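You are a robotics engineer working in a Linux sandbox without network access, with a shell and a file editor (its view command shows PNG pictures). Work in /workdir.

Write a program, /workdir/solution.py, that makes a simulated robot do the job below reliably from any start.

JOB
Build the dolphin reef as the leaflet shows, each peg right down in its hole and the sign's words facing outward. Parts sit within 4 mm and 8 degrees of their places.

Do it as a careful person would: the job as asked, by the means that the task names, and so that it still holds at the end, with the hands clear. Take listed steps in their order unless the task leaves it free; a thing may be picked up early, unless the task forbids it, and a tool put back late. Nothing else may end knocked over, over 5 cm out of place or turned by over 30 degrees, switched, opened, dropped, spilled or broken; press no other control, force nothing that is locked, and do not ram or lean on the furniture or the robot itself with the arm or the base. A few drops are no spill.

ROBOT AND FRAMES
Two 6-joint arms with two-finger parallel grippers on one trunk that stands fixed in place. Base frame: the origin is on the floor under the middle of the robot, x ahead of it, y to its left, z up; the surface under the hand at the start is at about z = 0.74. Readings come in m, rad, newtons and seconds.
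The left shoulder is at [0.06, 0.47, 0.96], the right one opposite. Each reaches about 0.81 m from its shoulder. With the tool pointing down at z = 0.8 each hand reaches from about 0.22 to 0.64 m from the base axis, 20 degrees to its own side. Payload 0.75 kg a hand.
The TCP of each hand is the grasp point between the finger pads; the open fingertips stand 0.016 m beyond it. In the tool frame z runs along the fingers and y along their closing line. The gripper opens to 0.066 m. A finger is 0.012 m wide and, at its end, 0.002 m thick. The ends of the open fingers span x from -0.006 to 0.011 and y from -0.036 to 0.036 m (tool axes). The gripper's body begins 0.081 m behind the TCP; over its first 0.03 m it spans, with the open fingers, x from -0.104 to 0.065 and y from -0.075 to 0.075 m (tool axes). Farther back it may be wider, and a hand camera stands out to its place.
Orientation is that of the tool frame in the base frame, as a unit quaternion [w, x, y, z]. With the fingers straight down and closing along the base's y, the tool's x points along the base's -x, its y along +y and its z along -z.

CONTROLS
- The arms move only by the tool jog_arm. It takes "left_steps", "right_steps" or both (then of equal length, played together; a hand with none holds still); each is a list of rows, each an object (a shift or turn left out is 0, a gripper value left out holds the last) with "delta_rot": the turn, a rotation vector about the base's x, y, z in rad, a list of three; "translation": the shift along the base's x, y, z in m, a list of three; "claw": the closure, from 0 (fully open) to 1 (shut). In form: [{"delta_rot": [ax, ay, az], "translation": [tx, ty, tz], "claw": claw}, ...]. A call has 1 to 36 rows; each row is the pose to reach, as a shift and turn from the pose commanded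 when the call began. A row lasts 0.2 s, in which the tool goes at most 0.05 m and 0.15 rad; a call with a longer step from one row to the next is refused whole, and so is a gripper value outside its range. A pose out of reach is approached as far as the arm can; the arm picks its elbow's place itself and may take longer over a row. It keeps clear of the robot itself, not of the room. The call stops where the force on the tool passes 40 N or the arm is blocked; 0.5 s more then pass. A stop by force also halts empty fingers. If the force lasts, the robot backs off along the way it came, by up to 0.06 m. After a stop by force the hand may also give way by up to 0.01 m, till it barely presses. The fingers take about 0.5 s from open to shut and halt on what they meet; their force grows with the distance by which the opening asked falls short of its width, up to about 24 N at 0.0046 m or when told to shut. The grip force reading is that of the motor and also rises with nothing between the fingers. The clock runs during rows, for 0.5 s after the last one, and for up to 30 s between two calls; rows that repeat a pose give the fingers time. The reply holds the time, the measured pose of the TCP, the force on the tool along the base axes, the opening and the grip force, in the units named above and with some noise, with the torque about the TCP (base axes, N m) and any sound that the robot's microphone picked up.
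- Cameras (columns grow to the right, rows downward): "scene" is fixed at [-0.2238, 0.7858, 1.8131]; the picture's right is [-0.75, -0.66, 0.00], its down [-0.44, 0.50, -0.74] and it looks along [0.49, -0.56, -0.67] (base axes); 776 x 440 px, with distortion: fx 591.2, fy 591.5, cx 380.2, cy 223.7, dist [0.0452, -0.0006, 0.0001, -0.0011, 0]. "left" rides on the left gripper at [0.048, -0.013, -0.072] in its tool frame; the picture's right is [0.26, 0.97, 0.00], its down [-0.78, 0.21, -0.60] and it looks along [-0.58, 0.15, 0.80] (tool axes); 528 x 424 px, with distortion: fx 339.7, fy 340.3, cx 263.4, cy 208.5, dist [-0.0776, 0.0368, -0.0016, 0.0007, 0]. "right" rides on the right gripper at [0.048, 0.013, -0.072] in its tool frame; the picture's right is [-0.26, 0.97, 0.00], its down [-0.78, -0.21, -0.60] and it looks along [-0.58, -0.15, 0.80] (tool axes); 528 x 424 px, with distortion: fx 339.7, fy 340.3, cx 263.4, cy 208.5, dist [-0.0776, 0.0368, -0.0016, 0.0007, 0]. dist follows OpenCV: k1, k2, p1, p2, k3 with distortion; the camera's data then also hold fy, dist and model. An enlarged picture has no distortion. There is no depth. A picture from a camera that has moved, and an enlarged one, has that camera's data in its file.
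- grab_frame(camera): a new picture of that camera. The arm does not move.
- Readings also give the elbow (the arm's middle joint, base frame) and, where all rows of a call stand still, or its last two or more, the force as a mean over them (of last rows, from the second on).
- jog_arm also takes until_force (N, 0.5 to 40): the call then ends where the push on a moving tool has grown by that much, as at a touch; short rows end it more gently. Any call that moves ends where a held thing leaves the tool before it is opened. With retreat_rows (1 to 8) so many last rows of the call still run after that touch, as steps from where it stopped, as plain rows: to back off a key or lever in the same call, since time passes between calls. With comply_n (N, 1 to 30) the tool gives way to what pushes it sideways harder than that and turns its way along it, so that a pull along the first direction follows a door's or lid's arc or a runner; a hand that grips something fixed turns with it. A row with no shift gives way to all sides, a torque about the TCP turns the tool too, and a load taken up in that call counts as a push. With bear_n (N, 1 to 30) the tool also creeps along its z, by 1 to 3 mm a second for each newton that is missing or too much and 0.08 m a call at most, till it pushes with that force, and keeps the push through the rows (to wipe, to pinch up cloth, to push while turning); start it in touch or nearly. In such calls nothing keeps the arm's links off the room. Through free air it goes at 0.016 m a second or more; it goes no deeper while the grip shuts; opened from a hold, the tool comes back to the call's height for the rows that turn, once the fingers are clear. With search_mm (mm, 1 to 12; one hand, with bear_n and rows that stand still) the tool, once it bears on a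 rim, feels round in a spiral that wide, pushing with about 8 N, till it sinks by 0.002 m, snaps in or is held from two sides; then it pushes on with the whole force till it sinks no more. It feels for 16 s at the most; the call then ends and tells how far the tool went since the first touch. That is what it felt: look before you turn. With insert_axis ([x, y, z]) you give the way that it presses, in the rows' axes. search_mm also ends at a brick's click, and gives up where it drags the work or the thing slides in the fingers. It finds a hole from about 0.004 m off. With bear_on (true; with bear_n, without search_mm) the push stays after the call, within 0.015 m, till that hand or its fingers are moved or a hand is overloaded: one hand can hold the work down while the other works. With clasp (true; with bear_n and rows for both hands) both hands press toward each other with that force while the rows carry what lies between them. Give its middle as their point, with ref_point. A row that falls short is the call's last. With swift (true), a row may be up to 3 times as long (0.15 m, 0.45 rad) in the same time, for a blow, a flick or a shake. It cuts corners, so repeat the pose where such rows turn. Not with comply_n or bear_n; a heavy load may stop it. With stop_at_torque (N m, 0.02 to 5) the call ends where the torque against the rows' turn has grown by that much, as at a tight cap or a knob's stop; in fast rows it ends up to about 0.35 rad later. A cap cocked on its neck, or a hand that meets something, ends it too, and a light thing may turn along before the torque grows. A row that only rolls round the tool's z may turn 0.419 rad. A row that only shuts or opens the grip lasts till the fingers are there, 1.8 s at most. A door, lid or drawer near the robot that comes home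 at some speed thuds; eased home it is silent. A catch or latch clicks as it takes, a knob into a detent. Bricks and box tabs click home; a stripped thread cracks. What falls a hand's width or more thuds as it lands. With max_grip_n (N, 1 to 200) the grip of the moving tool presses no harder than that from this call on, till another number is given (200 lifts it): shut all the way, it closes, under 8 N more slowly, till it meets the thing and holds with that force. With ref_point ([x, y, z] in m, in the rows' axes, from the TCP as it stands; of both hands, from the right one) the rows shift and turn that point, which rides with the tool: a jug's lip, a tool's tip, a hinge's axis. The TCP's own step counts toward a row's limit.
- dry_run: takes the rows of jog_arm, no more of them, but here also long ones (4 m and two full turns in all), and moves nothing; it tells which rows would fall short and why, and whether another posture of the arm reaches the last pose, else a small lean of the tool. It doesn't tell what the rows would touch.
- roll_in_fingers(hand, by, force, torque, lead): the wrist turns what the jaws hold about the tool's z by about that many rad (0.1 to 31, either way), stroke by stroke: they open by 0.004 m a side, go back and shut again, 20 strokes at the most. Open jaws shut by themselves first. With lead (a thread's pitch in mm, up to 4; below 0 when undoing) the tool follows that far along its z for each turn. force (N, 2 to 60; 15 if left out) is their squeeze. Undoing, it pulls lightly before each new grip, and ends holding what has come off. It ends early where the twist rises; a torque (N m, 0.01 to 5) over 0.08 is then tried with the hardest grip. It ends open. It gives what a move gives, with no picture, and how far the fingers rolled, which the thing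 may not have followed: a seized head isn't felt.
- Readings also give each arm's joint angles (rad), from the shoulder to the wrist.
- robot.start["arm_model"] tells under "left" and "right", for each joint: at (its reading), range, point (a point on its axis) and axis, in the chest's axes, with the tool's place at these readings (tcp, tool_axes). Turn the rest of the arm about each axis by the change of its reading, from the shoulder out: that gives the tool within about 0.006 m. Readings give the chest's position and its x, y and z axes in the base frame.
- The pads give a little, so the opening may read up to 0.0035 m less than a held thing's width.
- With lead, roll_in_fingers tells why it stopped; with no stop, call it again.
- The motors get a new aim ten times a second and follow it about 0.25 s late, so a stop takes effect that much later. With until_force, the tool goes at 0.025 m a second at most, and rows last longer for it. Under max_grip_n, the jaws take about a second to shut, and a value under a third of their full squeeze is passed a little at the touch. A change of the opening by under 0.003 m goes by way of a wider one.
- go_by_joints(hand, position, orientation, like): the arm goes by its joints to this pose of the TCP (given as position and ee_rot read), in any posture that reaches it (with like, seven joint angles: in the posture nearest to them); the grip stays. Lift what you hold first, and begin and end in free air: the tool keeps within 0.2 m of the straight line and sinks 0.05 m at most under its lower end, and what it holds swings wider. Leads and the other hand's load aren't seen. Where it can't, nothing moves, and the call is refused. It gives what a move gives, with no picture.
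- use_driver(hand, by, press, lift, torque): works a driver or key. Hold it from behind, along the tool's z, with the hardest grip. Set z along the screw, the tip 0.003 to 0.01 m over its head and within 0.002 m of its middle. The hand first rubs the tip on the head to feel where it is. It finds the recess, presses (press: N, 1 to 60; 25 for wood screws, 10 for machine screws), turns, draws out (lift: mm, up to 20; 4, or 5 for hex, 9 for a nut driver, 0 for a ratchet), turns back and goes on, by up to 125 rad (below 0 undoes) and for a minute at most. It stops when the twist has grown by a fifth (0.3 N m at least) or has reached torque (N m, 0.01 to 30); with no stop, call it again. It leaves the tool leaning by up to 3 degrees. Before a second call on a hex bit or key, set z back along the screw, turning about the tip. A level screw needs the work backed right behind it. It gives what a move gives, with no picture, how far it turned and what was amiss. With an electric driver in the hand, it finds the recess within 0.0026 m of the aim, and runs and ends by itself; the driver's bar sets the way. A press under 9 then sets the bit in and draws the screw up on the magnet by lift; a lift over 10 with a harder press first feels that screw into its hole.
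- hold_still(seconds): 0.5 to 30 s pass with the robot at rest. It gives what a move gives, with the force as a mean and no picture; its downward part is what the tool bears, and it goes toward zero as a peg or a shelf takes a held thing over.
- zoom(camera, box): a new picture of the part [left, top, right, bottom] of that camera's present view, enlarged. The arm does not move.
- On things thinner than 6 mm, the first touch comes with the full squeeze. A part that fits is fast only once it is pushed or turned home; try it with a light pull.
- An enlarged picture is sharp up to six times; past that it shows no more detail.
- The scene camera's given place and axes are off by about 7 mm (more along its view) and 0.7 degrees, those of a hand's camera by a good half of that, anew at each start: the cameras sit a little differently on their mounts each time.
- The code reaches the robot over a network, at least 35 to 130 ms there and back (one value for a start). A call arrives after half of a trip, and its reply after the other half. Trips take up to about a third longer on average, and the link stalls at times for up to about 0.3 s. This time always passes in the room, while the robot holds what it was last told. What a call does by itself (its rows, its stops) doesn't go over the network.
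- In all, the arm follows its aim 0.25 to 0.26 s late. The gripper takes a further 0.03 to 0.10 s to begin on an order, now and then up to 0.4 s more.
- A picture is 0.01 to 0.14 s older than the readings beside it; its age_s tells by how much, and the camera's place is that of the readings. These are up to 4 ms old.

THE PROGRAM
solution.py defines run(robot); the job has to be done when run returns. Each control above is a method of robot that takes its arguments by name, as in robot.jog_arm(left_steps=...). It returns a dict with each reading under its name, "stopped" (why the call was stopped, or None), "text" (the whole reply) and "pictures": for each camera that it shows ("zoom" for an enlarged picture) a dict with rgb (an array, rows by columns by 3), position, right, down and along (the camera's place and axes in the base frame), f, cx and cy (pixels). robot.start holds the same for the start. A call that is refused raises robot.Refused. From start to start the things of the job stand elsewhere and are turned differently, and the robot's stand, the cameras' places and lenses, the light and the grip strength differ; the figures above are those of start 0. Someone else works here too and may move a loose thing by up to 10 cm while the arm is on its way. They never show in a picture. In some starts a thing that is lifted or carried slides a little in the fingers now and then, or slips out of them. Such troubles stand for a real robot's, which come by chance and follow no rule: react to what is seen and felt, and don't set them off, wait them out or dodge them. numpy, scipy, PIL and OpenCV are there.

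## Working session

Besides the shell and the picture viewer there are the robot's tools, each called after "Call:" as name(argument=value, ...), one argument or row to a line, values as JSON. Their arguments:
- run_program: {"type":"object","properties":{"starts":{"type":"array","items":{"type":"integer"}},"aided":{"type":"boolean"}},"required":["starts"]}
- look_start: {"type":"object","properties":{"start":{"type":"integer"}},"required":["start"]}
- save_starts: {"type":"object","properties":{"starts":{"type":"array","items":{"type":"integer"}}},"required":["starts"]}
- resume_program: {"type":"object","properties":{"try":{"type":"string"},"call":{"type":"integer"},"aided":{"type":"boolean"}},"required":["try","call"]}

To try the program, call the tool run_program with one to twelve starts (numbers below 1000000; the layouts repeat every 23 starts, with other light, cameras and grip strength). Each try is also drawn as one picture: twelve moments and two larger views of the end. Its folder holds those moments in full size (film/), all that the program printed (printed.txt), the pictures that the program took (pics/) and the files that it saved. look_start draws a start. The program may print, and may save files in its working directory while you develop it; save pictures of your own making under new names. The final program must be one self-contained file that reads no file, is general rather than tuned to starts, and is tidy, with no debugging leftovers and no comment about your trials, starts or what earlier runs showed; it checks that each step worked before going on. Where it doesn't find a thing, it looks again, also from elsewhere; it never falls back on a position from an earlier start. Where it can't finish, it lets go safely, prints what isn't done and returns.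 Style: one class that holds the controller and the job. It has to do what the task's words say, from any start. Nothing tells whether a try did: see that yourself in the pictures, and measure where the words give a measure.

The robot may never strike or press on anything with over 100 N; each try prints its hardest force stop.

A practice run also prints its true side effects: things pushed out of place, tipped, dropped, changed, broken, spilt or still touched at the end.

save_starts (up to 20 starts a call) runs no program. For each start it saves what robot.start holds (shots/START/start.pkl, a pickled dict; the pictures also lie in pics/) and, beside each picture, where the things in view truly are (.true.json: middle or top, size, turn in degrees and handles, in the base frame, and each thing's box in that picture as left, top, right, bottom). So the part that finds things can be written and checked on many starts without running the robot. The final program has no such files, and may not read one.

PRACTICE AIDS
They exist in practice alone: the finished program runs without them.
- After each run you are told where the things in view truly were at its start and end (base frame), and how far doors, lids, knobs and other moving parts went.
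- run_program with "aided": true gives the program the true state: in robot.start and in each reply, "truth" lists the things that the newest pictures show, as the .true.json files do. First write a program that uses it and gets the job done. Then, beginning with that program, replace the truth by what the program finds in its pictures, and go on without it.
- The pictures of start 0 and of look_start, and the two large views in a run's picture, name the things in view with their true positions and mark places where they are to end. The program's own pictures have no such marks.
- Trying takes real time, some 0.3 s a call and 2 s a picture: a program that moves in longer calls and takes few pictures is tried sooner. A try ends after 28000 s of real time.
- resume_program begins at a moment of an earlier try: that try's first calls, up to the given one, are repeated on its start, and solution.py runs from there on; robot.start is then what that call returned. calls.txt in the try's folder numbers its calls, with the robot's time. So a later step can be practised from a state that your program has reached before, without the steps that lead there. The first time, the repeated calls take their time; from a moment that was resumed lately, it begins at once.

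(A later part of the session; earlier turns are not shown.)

```bash
cd /workdir && ls -la . src dev tmp | head -120 && wc -l src/*.py dev/*.py && cat mk py
```

```text
.:
total 136
drwxr-xr-x 10 agent agent  4096 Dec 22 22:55 .
drwxr-xr-x 22 root  root   4096 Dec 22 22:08 ..
drwxr-xr-x  2 agent agent  4096 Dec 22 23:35 __pycache__
drwxr-xr-x  2 agent agent  4096 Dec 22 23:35 dev
-rwxr-xr-x  1 agent agent   226 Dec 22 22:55 mk
-rw-r--r--  1 agent agent   670 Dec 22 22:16 mont.py
drwxr-xr-x  2 agent agent  4096 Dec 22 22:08 pics
-rwxr-xr-x  1 agent agent    92 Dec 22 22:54 py
drwxr-xr-x 25 agent agent  4096 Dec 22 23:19 runs
drwxr-xr-x 28 agent agent  4096 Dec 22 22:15 shots
-rw-r--r--  1 agent agent 82402 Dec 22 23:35 solution.py
drwxr-xr-x  2 agent agent  4096 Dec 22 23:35 src
drwxr-xr-x  3 agent agent  4096 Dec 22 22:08 start0
drwxr-xr-x  2 agent agent  4096 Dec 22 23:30 tmp

dev:
total 26844
drwxr-xr-x  2 agent agent     4096 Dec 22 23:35 .
drwxr-xr-x 10 agent agent     4096 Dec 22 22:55 ..
-rw-r--r--  1 agent agent    55550 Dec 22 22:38 armerr.pkl
-rw-r--r--  1 agent agent      985 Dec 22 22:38 armerr.py
-rw-r--r--  1 agent agent    86787 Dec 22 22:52 ba.pkl
-rw-r--r--  1 agent agent     5778 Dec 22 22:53 ba.py
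-rw-r--r--  1 agent agent     1936 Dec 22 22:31 ba_init.py
-rw-r--r--  1 agent agent     4299 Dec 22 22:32 ba_run.py
-rw-r--r--  1 agent agent      774 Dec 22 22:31 ba_show.py
-rw-r--r--  1 agent agent      959 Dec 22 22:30 col0.py
-rw-r--r--  1 agent agent      726 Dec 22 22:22 data.py
-rw-r--r--  1 agent agent      849 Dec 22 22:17 e1.py
-rw-r--r--  1 agent agent     1021 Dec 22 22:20 e2.py
-rw-r--r--  1 agent agent     3132 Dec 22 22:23 e3.py
-rw-r--r--  1 agent agent     2098 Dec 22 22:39 e4.py
-rw-r--r--  1 agent agent     4353 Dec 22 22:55 e5.py
-rw-r--r--  1 agent agent     2697 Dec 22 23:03 e6.py
-rw-r--r--  1 agent agent      384 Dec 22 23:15 e7.py
-rw-r--r--  1 agent agent     1334 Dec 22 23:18 e8.py
-rw-r--r--  1 agent agent      171 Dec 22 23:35 e9.py
-rw-r--r--  1 agent agent     1770 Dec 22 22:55 fake.py
-rw-r--r--  1 agent agent      897 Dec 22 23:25 feas.py
-rw-r--r--  1 agent agent 26940089 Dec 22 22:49 fing.pkl
-rw-r--r--  1 agent agent     4808 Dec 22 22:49 fing.py
-rw-r--r--  1 agent agent     1003 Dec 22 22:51 fing2.py
-rw-r--r--  1 agent agent     1963 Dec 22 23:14 fr.py
-rw-r--r--  1 agent agent     2652 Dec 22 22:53 gen_data.py
-rw-r--r--  1 agent agent     4824 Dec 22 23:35 harness.py
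-rw-r--r--  1 agent agent     2100 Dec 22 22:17 kin.py
-rw-r--r--  1 agent agent     2798 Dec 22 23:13 off.py
-rw-r--r--  1 agent agent    13044 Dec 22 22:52 params.json
-rw-r--r--  1 agent agent     3281 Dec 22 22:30 params0.py
-rw-r--r--  1 agent agent      436 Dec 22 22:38 pp.py
-rw-r--r--  1 agent agent     1203 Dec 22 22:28 r2.py
-rw-r--r--  1 agent agent     1334 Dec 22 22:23 rect.py
-rw-r--r--  1 agent agent     4781 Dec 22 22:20 rig.py
-rw-r--r--  1 agent agent   190167 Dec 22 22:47 s4.pkl
-rw-r--r--  1 agent agent     1481 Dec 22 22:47 s4.py
-rw-r--r--  1 agent agent      797 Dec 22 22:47 s4b.py
-rw-r--r--  1 agent agent     2304 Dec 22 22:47 s4c.py
-rw-r--r--  1 agent agent      409 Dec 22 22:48 s4d.py
-rw-r--r--  1 agent agent     1166 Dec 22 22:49 s4e.py
-rw-r--r--  1 agent agent      825 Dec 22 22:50 s4f.py
-rw-r--r--  1 agent agent      368 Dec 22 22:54 sh.py
-rw-r--r--  1 agent agent      774 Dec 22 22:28 show3.py

src:
total 100
drwxr-xr-x  2 agent agent  4096 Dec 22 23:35 .
drwxr-xr-x 10 agent agent  4096 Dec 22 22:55 ..
-rw-r--r--  1 agent agent 14736 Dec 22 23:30 a_geom.py
-rw-r--r--  1 agent agent  6324 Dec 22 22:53 b_kit.py
-rw-r--r--  1 agent agent 10873 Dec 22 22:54 c_vision.py
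-rw-r--r--  1 agent agent 12773 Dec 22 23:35 d_arms.py
-rw-r--r--  1 agent agent 12377 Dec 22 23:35 e_belief.py
-rw-r--r--  1 agent agent  6598 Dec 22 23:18 f_motion.py
-rw-r--r--  1 agent agent  6211 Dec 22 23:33 g_plan.py
-rw-r--r--  1 agent agent  7515 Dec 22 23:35 h_find.py

tmp:
total 17632
drwxr-xr-x  2 agent agent    4096 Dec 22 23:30 .
drwxr-xr-x 10 agent agent    4096 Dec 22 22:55 ..
-rw-r--r--  1 agent agent   82231 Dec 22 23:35 all.py
-rw-r--r--  1 agent agent    5181 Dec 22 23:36 dev.txt
-rw-r--r--  1 agent agent  402340 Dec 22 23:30 df_12ad802572.pkl
-rw-r--r--  1 agent agent  190559 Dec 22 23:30 df_15505531e5.pkl
-rw-r--r--  1 agent agent   83479 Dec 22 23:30 df_3782f4074e.pkl
-rw-r--r--  1 agent agent  107023 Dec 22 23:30 df_4653f0cb34.pkl
-rw-r--r--  1 agent agent  263659 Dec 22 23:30 df_4faa9bad0a.pkl
-rw-r--r--  1 agent agent  403423 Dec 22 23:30 df_819d41d9ab.pkl
-rw-r--r--  1 agent agent  171259 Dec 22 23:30 df_a45e6b21e3.pkl
-rw-r--r--  1 agent agent  298996 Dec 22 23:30 df_a4aa9871f1.pkl
-rw-r--r--  1 agent agent  168767 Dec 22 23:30 df_b1ef9714de.pkl
-rw-r--r--  1 agent agent   93055 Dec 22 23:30 df_b355a18969.pkl
-rw-r--r--  1 agent agent   87087 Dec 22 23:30 df_d7aedcd91a.pkl
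-rw-r--r--  1 agent agent  214771 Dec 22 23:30 df_df4d2df441.pkl
-rw-r--r--  1 agent agent  130855 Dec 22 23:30 df_e17b4ba3b3.pkl
-rw-r--r--  1 agent agent  414292 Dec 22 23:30 df_f5a1a6e0f3.pkl
-rw-r--r--  1 agent agent    1460 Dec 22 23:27 f1.txt
-rw-r--r--  1 agent agent    1584 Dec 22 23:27 f2.txt
-rw-r--r--  1 agent agent  991661 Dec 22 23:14 fr.pkl
-rw-r--r--  1 agent agent    1129 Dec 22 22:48 l.txt
-rw-r--r--  1 agent agent   70096 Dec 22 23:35 m.png
-rw-r--r--  1 agent agent 2689745 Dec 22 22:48 m2.png
-rw-r--r--  1 agent agent 1878264 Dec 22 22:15 sc0.png
-rw-r--r--  1 agent agent 1949697 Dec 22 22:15 sc1.png
-rw-r--r--  1 agent agent 1912265 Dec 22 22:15 sc2.png
-rw-r--r--  1 agent agent 1811915 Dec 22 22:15 sc3.png
-rw-r--r--  1 agent agent 1698038 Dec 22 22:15 sc4.png
-rw-r--r--  1 agent agent 1811422 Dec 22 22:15 sc5.png
-rw-r--r--  1 agent agent     319 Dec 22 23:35 t.py
-rw-r--r--  1 agent agent     928 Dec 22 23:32 t2.py
-rw-r--r--  1 agent agent   35337 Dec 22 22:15 truths.txt
   329 src/a_geom.py
    93 src/b_kit.py
   197 src/c_vision.py
   239 src/d_arms.py
   227 src/e_belief.py
   110 src/f_motion.py
    98 src/g_plan.py
   126 src/h_find.py
    19 dev/armerr.py
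    92 dev/ba.py
    34 dev/ba_init.py
    64 dev/ba_run.py
    10 dev/ba_show.py
    15 dev/col0.py
    14 dev/data.py
    17 dev/e1.py
    18 dev/e2.py
    57 dev/e3.py
    33 dev/e4.py
    61 dev/e5.py
    38 dev/e6.py
     8 dev/e7.py
    21 dev/e8.py
     5 dev/e9.py
    31 dev/fake.py
    21 dev/feas.py
    68 dev/fing.py
    12 dev/fing2.py
    30 dev/fr.py
    36 dev/gen_data.py
    72 dev/harness.py
    38 dev/kin.py
    35 dev/off.py
    28 dev/params0.py
     6 dev/pp.py
    15 dev/r2.py
    24 dev/rect.py
    92 dev/rig.py
    26 dev/s4.py
    13 dev/s4b.py
    33 dev/s4c.py
     5 dev/s4d.py
    14 dev/s4e.py
    13 dev/s4f.py
     6 dev/sh.py
    14 dev/show3.py
  2557 total
#!/bin/bash
cd /workdir; if [ -z "$1" ]; then cat src/*.py > solution.py; else cat src/[a-y]*.py dev/harness.py $(for a in "$@"; do echo dev/$a.py; done) > solution.py; fi; python3 -m py_compile solution.py; wc -l solution.py
#!/bin/bash
cd /workdir; OMP_NUM_THREADS=1 PYTHONPATH=$PYTHONPATH:/workdir/dev python3 "$@"
```

```bash
cd /workdir && cat src/a_geom.py src/b_kit.py
```

```text
import functools
import itertools
from types import SimpleNamespace

import cv2
import numpy as np
from scipy.linalg import block_diag
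from scipy.ndimage import map_coordinates
from scipy.sparse.csgraph import dijkstra
from scipy.spatial import ConvexHull
from scipy.spatial.transform import Rotation

MM, DEG = 0.001, np.pi / 180
UP = np.array([0.0, 0.0, 1.0])


# ---------------------------------------------------------------- poses

def turn(axis, angle):
    """Rotation matrices about the axis 0, 1 or 2; the angle may be an array."""
    i, j = (axis + 1) % 3, (axis + 2) % 3
    R = np.zeros(np.shape(angle) + (3, 3))
    R[..., axis, axis] = 1
    R[..., i, i] = R[..., j, j] = np.cos(angle)
    R[..., j, i], R[..., i, j] = np.sin(angle), -np.sin(angle)
    return R


rx, ry, rz = (functools.partial(turn, axis) for axis in range(3))


def rot(vector):
    return cv2.Rodrigues(np.array(vector, float))[0]


def rotvec(R):
    return Rotation.from_matrix(R).as_rotvec()


def norm(v):
    return np.sqrt(np.square(v).sum(-1))


def unit(v):
    v = np.asarray(v, float)
    return v / (norm(v)[..., None] + 1e-12)


def pose(R, p=(0, 0, 0)):
    T = np.zeros(np.broadcast_shapes(np.shape(R)[:-2], np.shape(p)[:-1]) + (4, 4))
    T[..., :3, :3], T[..., :3, 3], T[..., 3, 3] = R, p, 1
    return T


def shift(x, y, z):
    return pose(np.eye(3), np.stack(np.broadcast_arrays(x, y, z), -1))


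def inv(T):
    R = np.swapaxes(T[..., :3, :3], -1, -2)
    return pose(R, -(R @ T[..., :3, 3:])[..., 0])


def apply(T, points):
    """Points carried by a pose; a stack of poses gives a stack of point sets."""
    if T.ndim == 2:
        return np.asarray(points) @ T[:3, :3].T + T[:3, 3]
    return np.asarray(points) @ np.swapaxes(T[..., :3, :3], -1, -2) + T[..., None, :3, 3]


def from_twist(twist):
    """The pose of a twist (shift, rotation vector)."""
    return pose(rot(twist[3:]), twist[:3])


def to_twist(T):
    return np.concatenate([T[:3, 3], rotvec(T[:3, :3])])


def adjoint(T):
    """Carries a small twist from the frame T into T's parent frame."""
    (x, y, z), R = T[:3, 3], T[:3, :3]
    A = np.zeros((6, 6))
    A[:3, :3] = A[3:, 3:] = R
    A[:3, 3:] = np.array([[0, -z, y], [z, 0, -x], [-y, x, 0]]) @ R
    return A


def pose_steps(start, goal, stride, swing):
    """Evenly spaced poses after the start up to the goal, at most so far and so much turned apart."""
    way, spin = (goal - start)[:3, 3], rotvec(goal[:3, :3] @ start[:3, :3].T)
    count = int(max(norm(way) / stride, norm(spin) / swing)) + 1
    return [pose(rot(s * spin) @ start[:3, :3], start[:3, 3] + s * way) for s in np.arange(1, count + 1) / count]


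def ease(count):
    """Shares of a way for so many rows, with a soft start and end."""
    shares = np.arange(1, count + 1) / count
    return shares ** 2 * (3 - 2 * shares)


# ---------------------------------------------------------------- solids

def make_solid(pieces, marks=()):
    """A body of convex pieces (points in mm, paint) and surface marks (polygon, facing, paint)."""
    verts, planes, spans, edges = [], [], [], []
    for points, paint in pieces:
        points, first = np.asarray(points, float) * MM, len(verts)
        hull = ConvexHull(points)
        for a, (face, beside) in enumerate(zip(hull.simplices, hull.neighbors)):
            for k, b in enumerate(beside):
                na, nb = hull.equations[a, :3], hull.equations[b, :3]
                if a < b and na @ nb < 1 - 1e-9:
                    edges.append((first + face[k - 1], first + face[k - 2], na, nb, na + nb, paint, False))
        planes.append(np.unique(hull.equations.round(7), axis=0))
        spans.append(slice(first, first + len(points)))
        verts.extend(points)
    for polygon, facing, paint in marks:
        polygon, first = np.asarray(polygon, float) * MM, len(verts)
        for a in range(len(polygon)):
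            b = (a + 1) % len(polygon)
            out = np.cross(polygon[b] - polygon[a], facing)
            out *= np.sign(out @ (polygon[a] - polygon.mean(0)))
            if norm(out) > 3 * MM:
                edges.append((first + a, first + b, facing, facing, out, paint, True))
        verts.extend(polygon)
    verts = np.array(verts)
    centres = np.array([(verts[s].min(0) + verts[s].max(0)) / 2 for s in spans])
    centre = (verts.min(0) + verts.max(0)) / 2
    start, end, face_a, face_b, outward, paint, is_mark = map(np.array, zip(*edges))
    return SimpleNamespace(
        verts=verts, planes=planes, spans=spans, centres=centres, centre=centre,
        radii=np.array([norm(verts[s] - c).max() for s, c in zip(spans, centres)]),
        radius=norm(verts - centre).max(), start=start, end=end, face_a=face_a, face_b=face_b,
        outward=outward, paint=paint, is_mark=is_mark, piece_paints=[p for _, p in pieces])


def ray_depths(solid, eye, rays, grow=0.0):
    """How far each unit ray from the eye runs till it enters the solid (inf where it misses)."""
    depth = np.full(len(rays), np.inf)
    offsets = solid.centres - eye
    along = rays @ offsets.T
    reach = solid.radii + 2 * max(grow, 0)
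    near = (np.square(offsets).sum(1) - along ** 2 < reach ** 2) & (along > -reach)
    for k in np.flatnonzero(near.any(0)):
        rows, planes = np.flatnonzero(near[:, k]), solid.planes[k]
        slope = rays[rows] @ planes[:, :3].T + 1e-13
        t = (grow - planes[:, 3] - planes[:, :3] @ eye) / slope
        enter = np.where(slope < 0, t, 0).max(1)
        leave = np.where(slope > 0, t, np.inf).min(1)
        depth[rows] = np.minimum(depth[rows], np.where(enter < leave, enter, np.inf))
    return depth


def outline(solid, eye, spacing):
    """Points of the silhouette and the marks as seen from the eye: place, outward normal, edge."""
    a, b = solid.verts[solid.start], solid.verts[solid.end]
    sight = unit(eye - a)
    front_a, front_b = (solid.face_a * sight).sum(1), (solid.face_b * sight).sum(1)
    edges = np.flatnonzero(np.where(solid.is_mark, front_a > 0.2, front_a * front_b < 0))
    lengths = norm(np.cross(b[edges] - a[edges], sight[edges])) * np.where(solid.paint[edges] == "hole", 2.5, 1)
    ends = np.cumsum(lengths)
    stops = np.arange(spacing / 2, lengths.sum(), spacing)
    k = np.minimum(np.searchsorted(ends, stops), len(edges) - 1)
    edge, share = edges[k], 1 - (ends[k] - stops) / lengths[k]
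    points = a[edge] + share[:, None] * (b[edge] - a[edge])
    normals = unit(np.cross(b[edge] - a[edge], points - eye))
    normals *= np.sign((normals * solid.outward[edge]).sum(1))[:, None]
    depth = ray_depths(solid, eye, unit(points + 0.25 * MM * normals - eye))
    keep = depth - norm(points - eye) > np.where(solid.is_mark[edge], -2.5 * MM, 12 * MM)
    return points[keep], normals[keep], edge[keep]


def block(x, y, z, bevel=0.0):
    """Corner points of a box between the given limits, its edges bevelled."""
    limits = np.array([x, y, z], float)
    signs = np.array(list(itertools.product((-1, 1), repeat=3)))
    centre, half = limits.mean(1), np.ptp(limits, axis=1) / 2
    if not bevel:
        return centre + signs * half
    return np.vstack([centre + signs * (half - bevel * (1 - axis)) for axis in np.eye(3)])


def rectangle(x, y, z, length, width):
    return [(x + i * length / 2, y + j * width / 2, z) for i, j in ((-1, -1), (1, -1), (1, 1), (-1, 1))]


def slab(points, inward, half, bevel):
    """Points (x, z) of a plate's outline, drawn out to both of its bevelled faces."""
    rings = [(points, half - bevel), (points + bevel * inward, half)]
    return np.array([[(x, side * y, z) for x, z in ring] for ring, y in rings for side in (-1, 1)])


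def peg(length, width):
    return block((-length / 2, length / 2), (-width / 2, width / 2), (-13, 2), 0.8)


def loft(sections, chord, corners=14):
    """Pieces of a tapering body through sections (x, y, z, half chord, half thickness)."""
    sections = np.asarray(sections, float)
    angles = np.arange(corners) * 2 * np.pi / corners
    rings = []
    for (*centre, a, b), tangent in zip(sections, np.gradient(sections[:, :3], axis=0)):
        across = unit(np.cross(tangent, chord))
        rings.append(centre + a * np.outer(np.cos(angles), unit(chord)) + b * np.outer(np.sin(angles), across))
    return [np.vstack(pair) for pair in zip(rings, rings[1:])]


def both_sides(pieces):
    return pieces + [p * (1, -1, 1) for p in pieces]


def wave_shape(height, back, front, stripe, bevel, socket):
    """A wave between its back and front outlines, with two stripes and a socket on top."""
    sides = []
    for line, turn in ((np.array(back, float), 1), (np.array(front, float), -1)):
        tangent = unit(np.gradient(line, axis=0))
        inward = turn * np.column_stack([tangent[:, 1], -tangent[:, 0]])
        inward[0] = (turn * 0.3, 0)
        sides.append(slab(line, inward, 9, bevel))
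    rings = np.concatenate(sides).transpose(1, 0, 2)
    pieces = [(np.vstack(pair), "blue") for pair in zip(rings, rings[1:])] + [(peg(20, 10), "peg")]
    marks = [(rectangle(socket[0], 0, height, socket[1], socket[1]), UP, "hole")]
    line = np.array(stripe, float).reshape(2, -1, 2)
    for a, b in zip(line[:, :-1].reshape(-1, 2), line[:, 1:].reshape(-1, 2)):
        along = unit(b - a)
        wide, a, b = 0.6 * np.array([along[1], -along[0]]), a + 2 * along, b - 2 * along
        for side in (-1, 1):
            corners = [(x, side * 9.1, z) for x, z in (a - wide, a + wide, b + wide, b - wide)]
            marks.append((corners, np.array([0.0, side, 0.0]), "stripe"))
    return pieces, marks


def plant_shape(paint, foot, bevel, branches):
    """A flat plant: a foot and mirrored branches through points (x, z, radius)."""
    circle = np.array([(np.cos(a), np.sin(a)) for a in np.arange(12) * np.pi / 6])
    pieces = [block((-foot[0], foot[0]), (-6, 6), (0, foot[1]), bevel)]
    for branch in branches:
        discs = [slab((x, z) + r * circle, -circle, 6, bevel).reshape(-1, 3) for x, z, r in branch]
        limbs = [np.vstack(pair) for pair in zip(discs, discs[1:])]
        pieces += limbs + [p * (-1, 1, 1) for p in limbs if branch[-1][0] > 2]
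    return [(p, paint) for p in pieces] + [(peg(20, 10), "peg")], []


def dolphin_shape(scale, offset, collar, body, fin, flipper, fluke, chords):
    pieces = loft(body, (0, 1, 0), 20) + loft(fin, (1, 0, 0), 10)
    pieces += both_sides(loft(flipper, (1, *chords[0]), 10) + loft(fluke, (1, *chords[1]), 10))
    pieces = [scale * p + (offset[0], 0, offset[1]) for p in pieces]
    pieces.append(block((-collar[0], collar[0]), (-collar[1], collar[1]), (0, 12), 0.6))
    return [(p, "dolphin") for p in pieces] + [(peg(8, 8), "peg")], []


def turtle_shape(collar, shell, head, flipper, leg, chords):
    pieces = loft(shell, (0, 1, 0), 20) + loft(head, (0, 1, 0), 12)
    pieces += both_sides(loft(flipper, (1, *chords[0]), 10) + loft(leg, (1, *chords[1]), 10))
    pieces.append(block((-collar[0], collar[0]), (-collar[1], collar[1]), (0, 10), 0.6))
    return [(p, "turtle") for p in pieces] + [(peg(8, 8), "peg")], []


def sign_shape(bevel):
    return [(block((-38, 38), (-4, 4), (0, 26), bevel), "sign"), (peg(40, 6), "peg")], []


def base_shape(rim, bevel, play, holes):
    rim = np.array(rim, float)
    tangent = unit(np.roll(rim, -1, 0) - np.roll(rim, 1, 0))
    inner = rim + bevel * np.column_stack([-tangent[:, 1], tangent[:, 0]])
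    levels = ((inner, 0), (rim, -bevel), (rim, bevel - 42), (inner, -42))
    points = [(x, y, z) for ring, z in levels for x, y in ring]
    return [(points, "base")], [(rectangle(x, y, 0, a + play, b + play), UP, "hole") for x, y, a, b in holes]


def board_shape(holes, posts=()):
    pieces = [block((-100, 100), (-115, 115), (-20, 0), 0.5)]
    pieces += [block((x - 10, x + 10), (y - 9, y + 9), (-1, 28), 0.5) for x, y in posts]
    marks = [(rectangle(x, y, 0, a + 1, b + 1), UP, "hole") for x, y, a, b in holes]
    marks += [(rectangle(x, y, 28, 9, 9), UP, "hole") for x, y in posts]
    return [(p, "board") for p in pieces], marks


def finger_shape(side):
    """A finger in the tool's axes, with the inner face of its tip at y = 0."""
    def rings(*levels):
        return [(x, side * y, z) for z, xs, ys in levels for x in xs for y in ys]
    middle, root = (-28, (-16.4, 18.4), (4.4, 20.9)), (-44, (-22.3, 23), (6, 28))
    return [(rings((16, (-0.5, 9.45), (0, 1.7)), middle), "black"), (rings(middle, root), ""),
            (rings(root, (-47, (-24, 28), (6, 29)), (-58, (-28, 31), (7, 29)), (-81, (-22, 27), (7, 29))), "")], []


def distance_field(solid):
    """The distance to a solid on a grid around it."""
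    cell = max(2.5 * MM, solid.radius / 36)
    low, high = solid.verts.min(0) - 6 * cell, solid.verts.max(0) + 7 * cell
    grid = np.stack(np.meshgrid(*(np.arange(a, b, cell) for a, b in zip(low, high)), indexing="ij"))
    points, values = grid.reshape(3, -1).astype(np.float32), np.inf
    compass = unit([way for way in itertools.product((-1, 0, 1), repeat=3) if any(way)])
    for span, planes in zip(solid.spans, solid.planes):
        ways = np.float32(np.vstack([compass, planes[:, :3]]))
        values = np.minimum(values, (ways @ points - np.float32(ways @ solid.verts[span].T).max(1)[:, None]).max(0))
    return SimpleNamespace(low=low, cell=cell, values=values.reshape(grid.shape[1:]))


def distances(field, points):
    cells = (points.reshape(-1, 3) - field.low) / field.cell
    inside = np.clip(cells, 0, np.array(field.values.shape) - 1)
    near, beyond = map_coordinates(field.values, inside.T, order=1), norm(cells - inside) * field.cell
    far = np.sqrt(near ** 2 + beyond ** 2 + 12 * field.cell * beyond)
    return np.where(beyond > 0, far, near).reshape(points.shape[:-1])


def spread_points(points, count):
    """So many of the points, as far from each other as may be."""
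    chosen, gaps = [], norm(points - points.mean(0))
    for _ in range(count):
        chosen.append(points[gaps.argmax()])
        gaps = np.minimum(gaps, norm(points - chosen[-1]))
    return np.array(chosen)


def rest_poses(solid, field):
    """The poses in which a solid can rest on the plane z = 0, with its middle over the origin."""
    mass, hull, poses = field.low + field.cell * np.argwhere(field.values < 0).mean(0), ConvexHull(solid.verts), []
    for face in np.argsort(-hull.equations @ np.r_[mass, 1]):
        down, depth = hull.equations[face, :3], -hull.equations[face, 3]
        shares = np.linalg.lstsq((solid.verts[hull.simplices[face]] - mass).T, down, rcond=None)[0]
        if shares.min() >= 0 and all(-T[2, :3] @ down < np.cos(15 * DEG) for T in poses):
            R = Rotation.align_vectors([-UP], [down])[0].as_matrix()
            poses.append(pose(R, np.r_[-R[:2] @ solid.centre, depth]))
    return np.array(poses)


# ---------------------------------------------------------------- the kit, in mm
# A part's frame lies where its peg meets its body: x along the part, y through it, z up.

# The leaflet, in its order: what each part stands on, where, and the size of its peg.
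LEAFLET = {
    "seaweed": ("base", (-132.9, -7.6, 0), (20, 10)),
    "pink coral": ("base", (115.3, -11.3, 0), (20, 10)),
    "orange coral": ("base", (-15, 62.6, 0), (20, 10)),
    "short wave": ("base", (27.2, -11.4, 0), (20, 10)),
    "medium wave": ("base", (-77.9, 28.5, 0), (20, 10)),
    "tall wave": ("base", (65.1, 55.7, 0), (20, 10)),
    "sign": ("base", (37.4, -69.4, 0), (40, 6)),
    "turtle": ("base", (-64.7, -49.5, 0), (8, 8)),
    "small dolphin": ("short wave", (0.3, 0, 58), (8, 8)),
    "medium dolphin": ("medium wave", (0.2, 0, 92), (8, 8)),
    "large dolphin": ("tall wave", (0.6, 0, 125), (8, 8)),
}
DOLPHIN = dict(
    collar=(6.1, 6),
    body=[(-55.1, 0, -8.2, 2.4, 0.4), (-43.3, 0, -0.8, 3.6, 4), (-37.1, 0, 3.4, 4.9, 5.6), (-25.7, 0, 10.4, 8.2, 9),
          (-16.4, 0, 14.3, 9.9, 10.6), (-5, 0, 18, 11.2, 12.6), (3.9, 0, 20.6, 12, 13), (12, 0, 23.2, 11.5, 12.1),
          (22.1, 0, 24.4, 10.3, 11.4), (28.6, 0, 25.4, 8.7, 9.7), (30.5, 0, 25.2, 7.7, 8.6),
          (37.9, 0, 24.9, 3.8, 3.1), (45.6, 0, 26.1, 1.5, 1.6)],
    fin=[(-4.7, 0, 29, 11.4, 2.9), (-12.7, 0, 36.3, 6.1, 1.9), (-18.5, 0, 38.8, 3.6, 1.5),
         (-22.2, 0, 39.7, 1.7, 1.2)],
    flipper=[(15.3, 7.9, 16.1, 6, 3.3), (10.5, 16.5, 10.6, 4.3, 1.9), (4, 23.9, 4.8, 0.5, 0.9)],
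    fluke=[(-48.8, -0.5, -5.2, 6.2, 2.6), (-52.9, 8.3, -7.7, 4.4, 2.2), (-56.7, 13.8, -9.5, 2.4, 1.7),
           (-61.1, 18.5, -11.3, 0.6, 0.7)], chords=[(0.21, 0.36), (0.32, 0.39)])
SHAPES = {
    "seaweed": plant_shape(
        paint="green", foot=(13.9, 6.5), bevel=1,
        branches=[[(0, 4.3, 3.5), (0, 66, 3.5)], [(-0.3, 5.6, 3.4), (10, 19.6, 3.4), (9, 33.5, 3.5),
                  (15, 49.8, 3.6)]]),
    "pink coral": plant_shape(
        paint="pink", foot=(14, 6.9), bevel=0.3,
        branches=[[(-0.1, 5, 3.9), (0, 37, 4)], [(2.2, 8.9, 4), (12, 34, 4)], [(4.2, 8.8, 3.8), (14.3, 16.4, 4.1),
                  (21.1, 25.1, 3.9)]]),
    "orange coral": plant_shape(
        paint="orange", foot=(14, 6.7), bevel=0.5,
        branches=[[(-0.1, 5, 3.8), (0, 48, 3.8)], [(0.3, 9.3, 2.4), (13.7, 20.9, 4.3), (24.8, 25.5, 2.9),
                  (27.1, 35.9, 3.8)], [(13, 19.8, 3.8), (16, 42, 3.8)]]),
    "short wave": wave_shape(
        height=58,
        back=[(-28.1, 0), (-22.3, 6.1), (-17.5, 14.6), (-15, 23.8), (-14.3, 32), (-14.9, 45.9), (-13.4, 51.1),
              (-7.8, 57.8), (7.7, 57.7), (16.7, 56.7), (23.6, 54.1), (26.7, 50.6), (29.7, 42.7), (28.8, 38.1)],
        front=[(24.2, 0), (16.3, 4.4), (10.8, 12.6), (9.4, 22.6), (11, 31.4), (13.5, 35.9), (15.6, 37.9), (17.6, 39),
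               (18.6, 38.9), (19.5, 38.9), (21.3, 37.7), (22.4, 35.3), (24.4, 34), (26.2, 34.7)],
        stripe=[(-18.9, 2.6), (-9.8, 14.2), (-4.7, 42.7), (9.5, 50.9), (-11.8, 2.6), (-2.9, 13.9), (1.8, 38.8),
                (16.5, 46.8)], bevel=1.3, socket=(0.27, 8.4)),
    "medium wave": wave_shape(
        height=92,
        back=[(-28, 0), (-21.6, 10.7), (-17.2, 24), (-14.5, 41.9), (-14.3, 58.4), (-15, 76), (-13, 85.3),
              (-7.7, 91.8), (9.2, 91.7), (17.8, 90.4), (23.5, 88.1), (27.8, 82.8), (29.8, 74.7), (27.7, 69.8)],
        front=[(24.5, 0), (15.7, 10.6), (11.4, 23.2), (9.6, 41), (10.6, 59.4), (12.9, 68.4), (15.3, 71.7),
               (17.3, 72.7), (17.8, 72.8), (19.8, 72.8), (22, 70.7), (21.9, 70), (23.6, 68.2), (25.3, 68.2)],
        stripe=[(-19, 2.2), (-9.5, 23.2), (-4.4, 76.9), (9.4, 85), (-11.9, 2.2), (-2.6, 22.8), (2.5, 73.2),
                (16.4, 80.9)], bevel=1.3, socket=(0.24, 8.38)),
    "tall wave": wave_shape(
        height=125,
        back=[(-27.8, 0), (-21, 15.7), (-17.1, 32), (-14.7, 51.5), (-14, 74.7), (-14.7, 96.9), (-14.2, 112.1),
              (-12.1, 119.5), (-7.3, 124.9), (9.3, 124.8), (20.1, 123.2), (25.6, 119.6), (27.6, 116.3), (30, 110.3),
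              (29, 104.7)],
        front=[(24.7, 0), (16.4, 15.4), (11.9, 33.6), (10, 56.1), (10.1, 77.7), (11.9, 97.4), (14.2, 103.1),
               (15.6, 104.3), (16.7, 105.3), (19.5, 105.8), (20.8, 105.3), (22.4, 103.2), (23.7, 101.4), (25, 101),
               (26.6, 101.6)],
        stripe=[(-18.7, 1.9), (-9.1, 32.1), (-4.2, 109.9), (9.5, 117.9), (-11.6, 1.9), (-2.2, 31.6), (2.8, 106.3),
                (16.5, 113.8)], bevel=1.3, socket=(0.57, 8.45)),
    "sign": sign_shape(bevel=1.2),
    "turtle": turtle_shape(
        collar=(6, 6.1),
        shell=[(-25.8, 0, 11.5, 2.3, 1.9), (-23.1, 0, 12.6, 6.7, 3.6), (-18.3, 0, 13.5, 11.9, 5.8),
               (-8.7, 0, 14.7, 16.6, 8.6), (-1.8, 0, 14.9, 17.9, 9.8), (5.8, 0, 14.8, 16.9, 9.2),
               (14.7, 0, 14.4, 13.8, 6.5), (18.8, 0, 14.6, 7.4, 4.8), (20.3, 0, 15, 5.1, 3.9)],
        head=[(18.6, 0, 14.2, 5.1, 4.5), (23.4, 0, 14, 4.3, 3.7), (29.7, 0, 15.9, 5.2, 4.4), (33.1, 0, 16.4, 3.5, 3),
              (34.3, 0, 16.3, 1.7, 1.8)],
        flipper=[(14.6, 10.4, 11.5, 4.7, 3.3), (16.7, 20, 10.2, 4.2, 2.6), (16.1, 25.5, 9.2, 4.1, 2.2),
                 (12.4, 29.5, 8.3, 2.8, 1.7), (5.2, 34, 7, 0.5, 0.8)],
        leg=[(-17.3, 10.3, 10.7, 5.2, 2.9), (-23.4, 15.7, 8.8, 5, 2), (-30.4, 16.8, 7, 1.1, 1)],
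        chords=[(0.04, 0.01), (0.26, 0.09)]),
    "small dolphin": dolphin_shape(0.772, (0.1, 1.7), **DOLPHIN),
    "medium dolphin": dolphin_shape(1, (0, 0), **DOLPHIN),
    "large dolphin": dolphin_shape(1.257, (-0.1, -1.9), **DOLPHIN),
    "base": base_shape(
        rim=[(168.7, 21.8), (161.4, 48), (142.7, 70.3), (112, 86.5), (74.5, 95.1), (33.1, 98.4), (-38.7, 99.4),
             (-80.4, 96.2), (-118.6, 86.6), (-147.8, 69.1), (-162.8, 46.4), (-167.8, 23), (-167.4, -20.1),
             (-162.6, -45.3), (-148.2, -68.7), (-119.5, -87.2), (-81.6, -97.5), (-37.8, -101), (29.3, -98.1),
             (72.6, -92.6), (108.6, -82.1), (137.6, -65.2), (155.7, -43.7), (165.7, -17.3)], bevel=2.4, play=0.32,
        holes=[(*at[:2], *size) for on, at, size in LEAFLET.values() if on == "base"]),
    "coral board": board_shape([(x, y, 20, 10) for x in (-50, 50) for y in (-85, 0, 85)]),
    "dolphin board": board_shape([(-58, -85, 40, 6), (58, -85, 8, 8)], posts=[(0, 90), (-52, 5), (76, 5)]),
}
```

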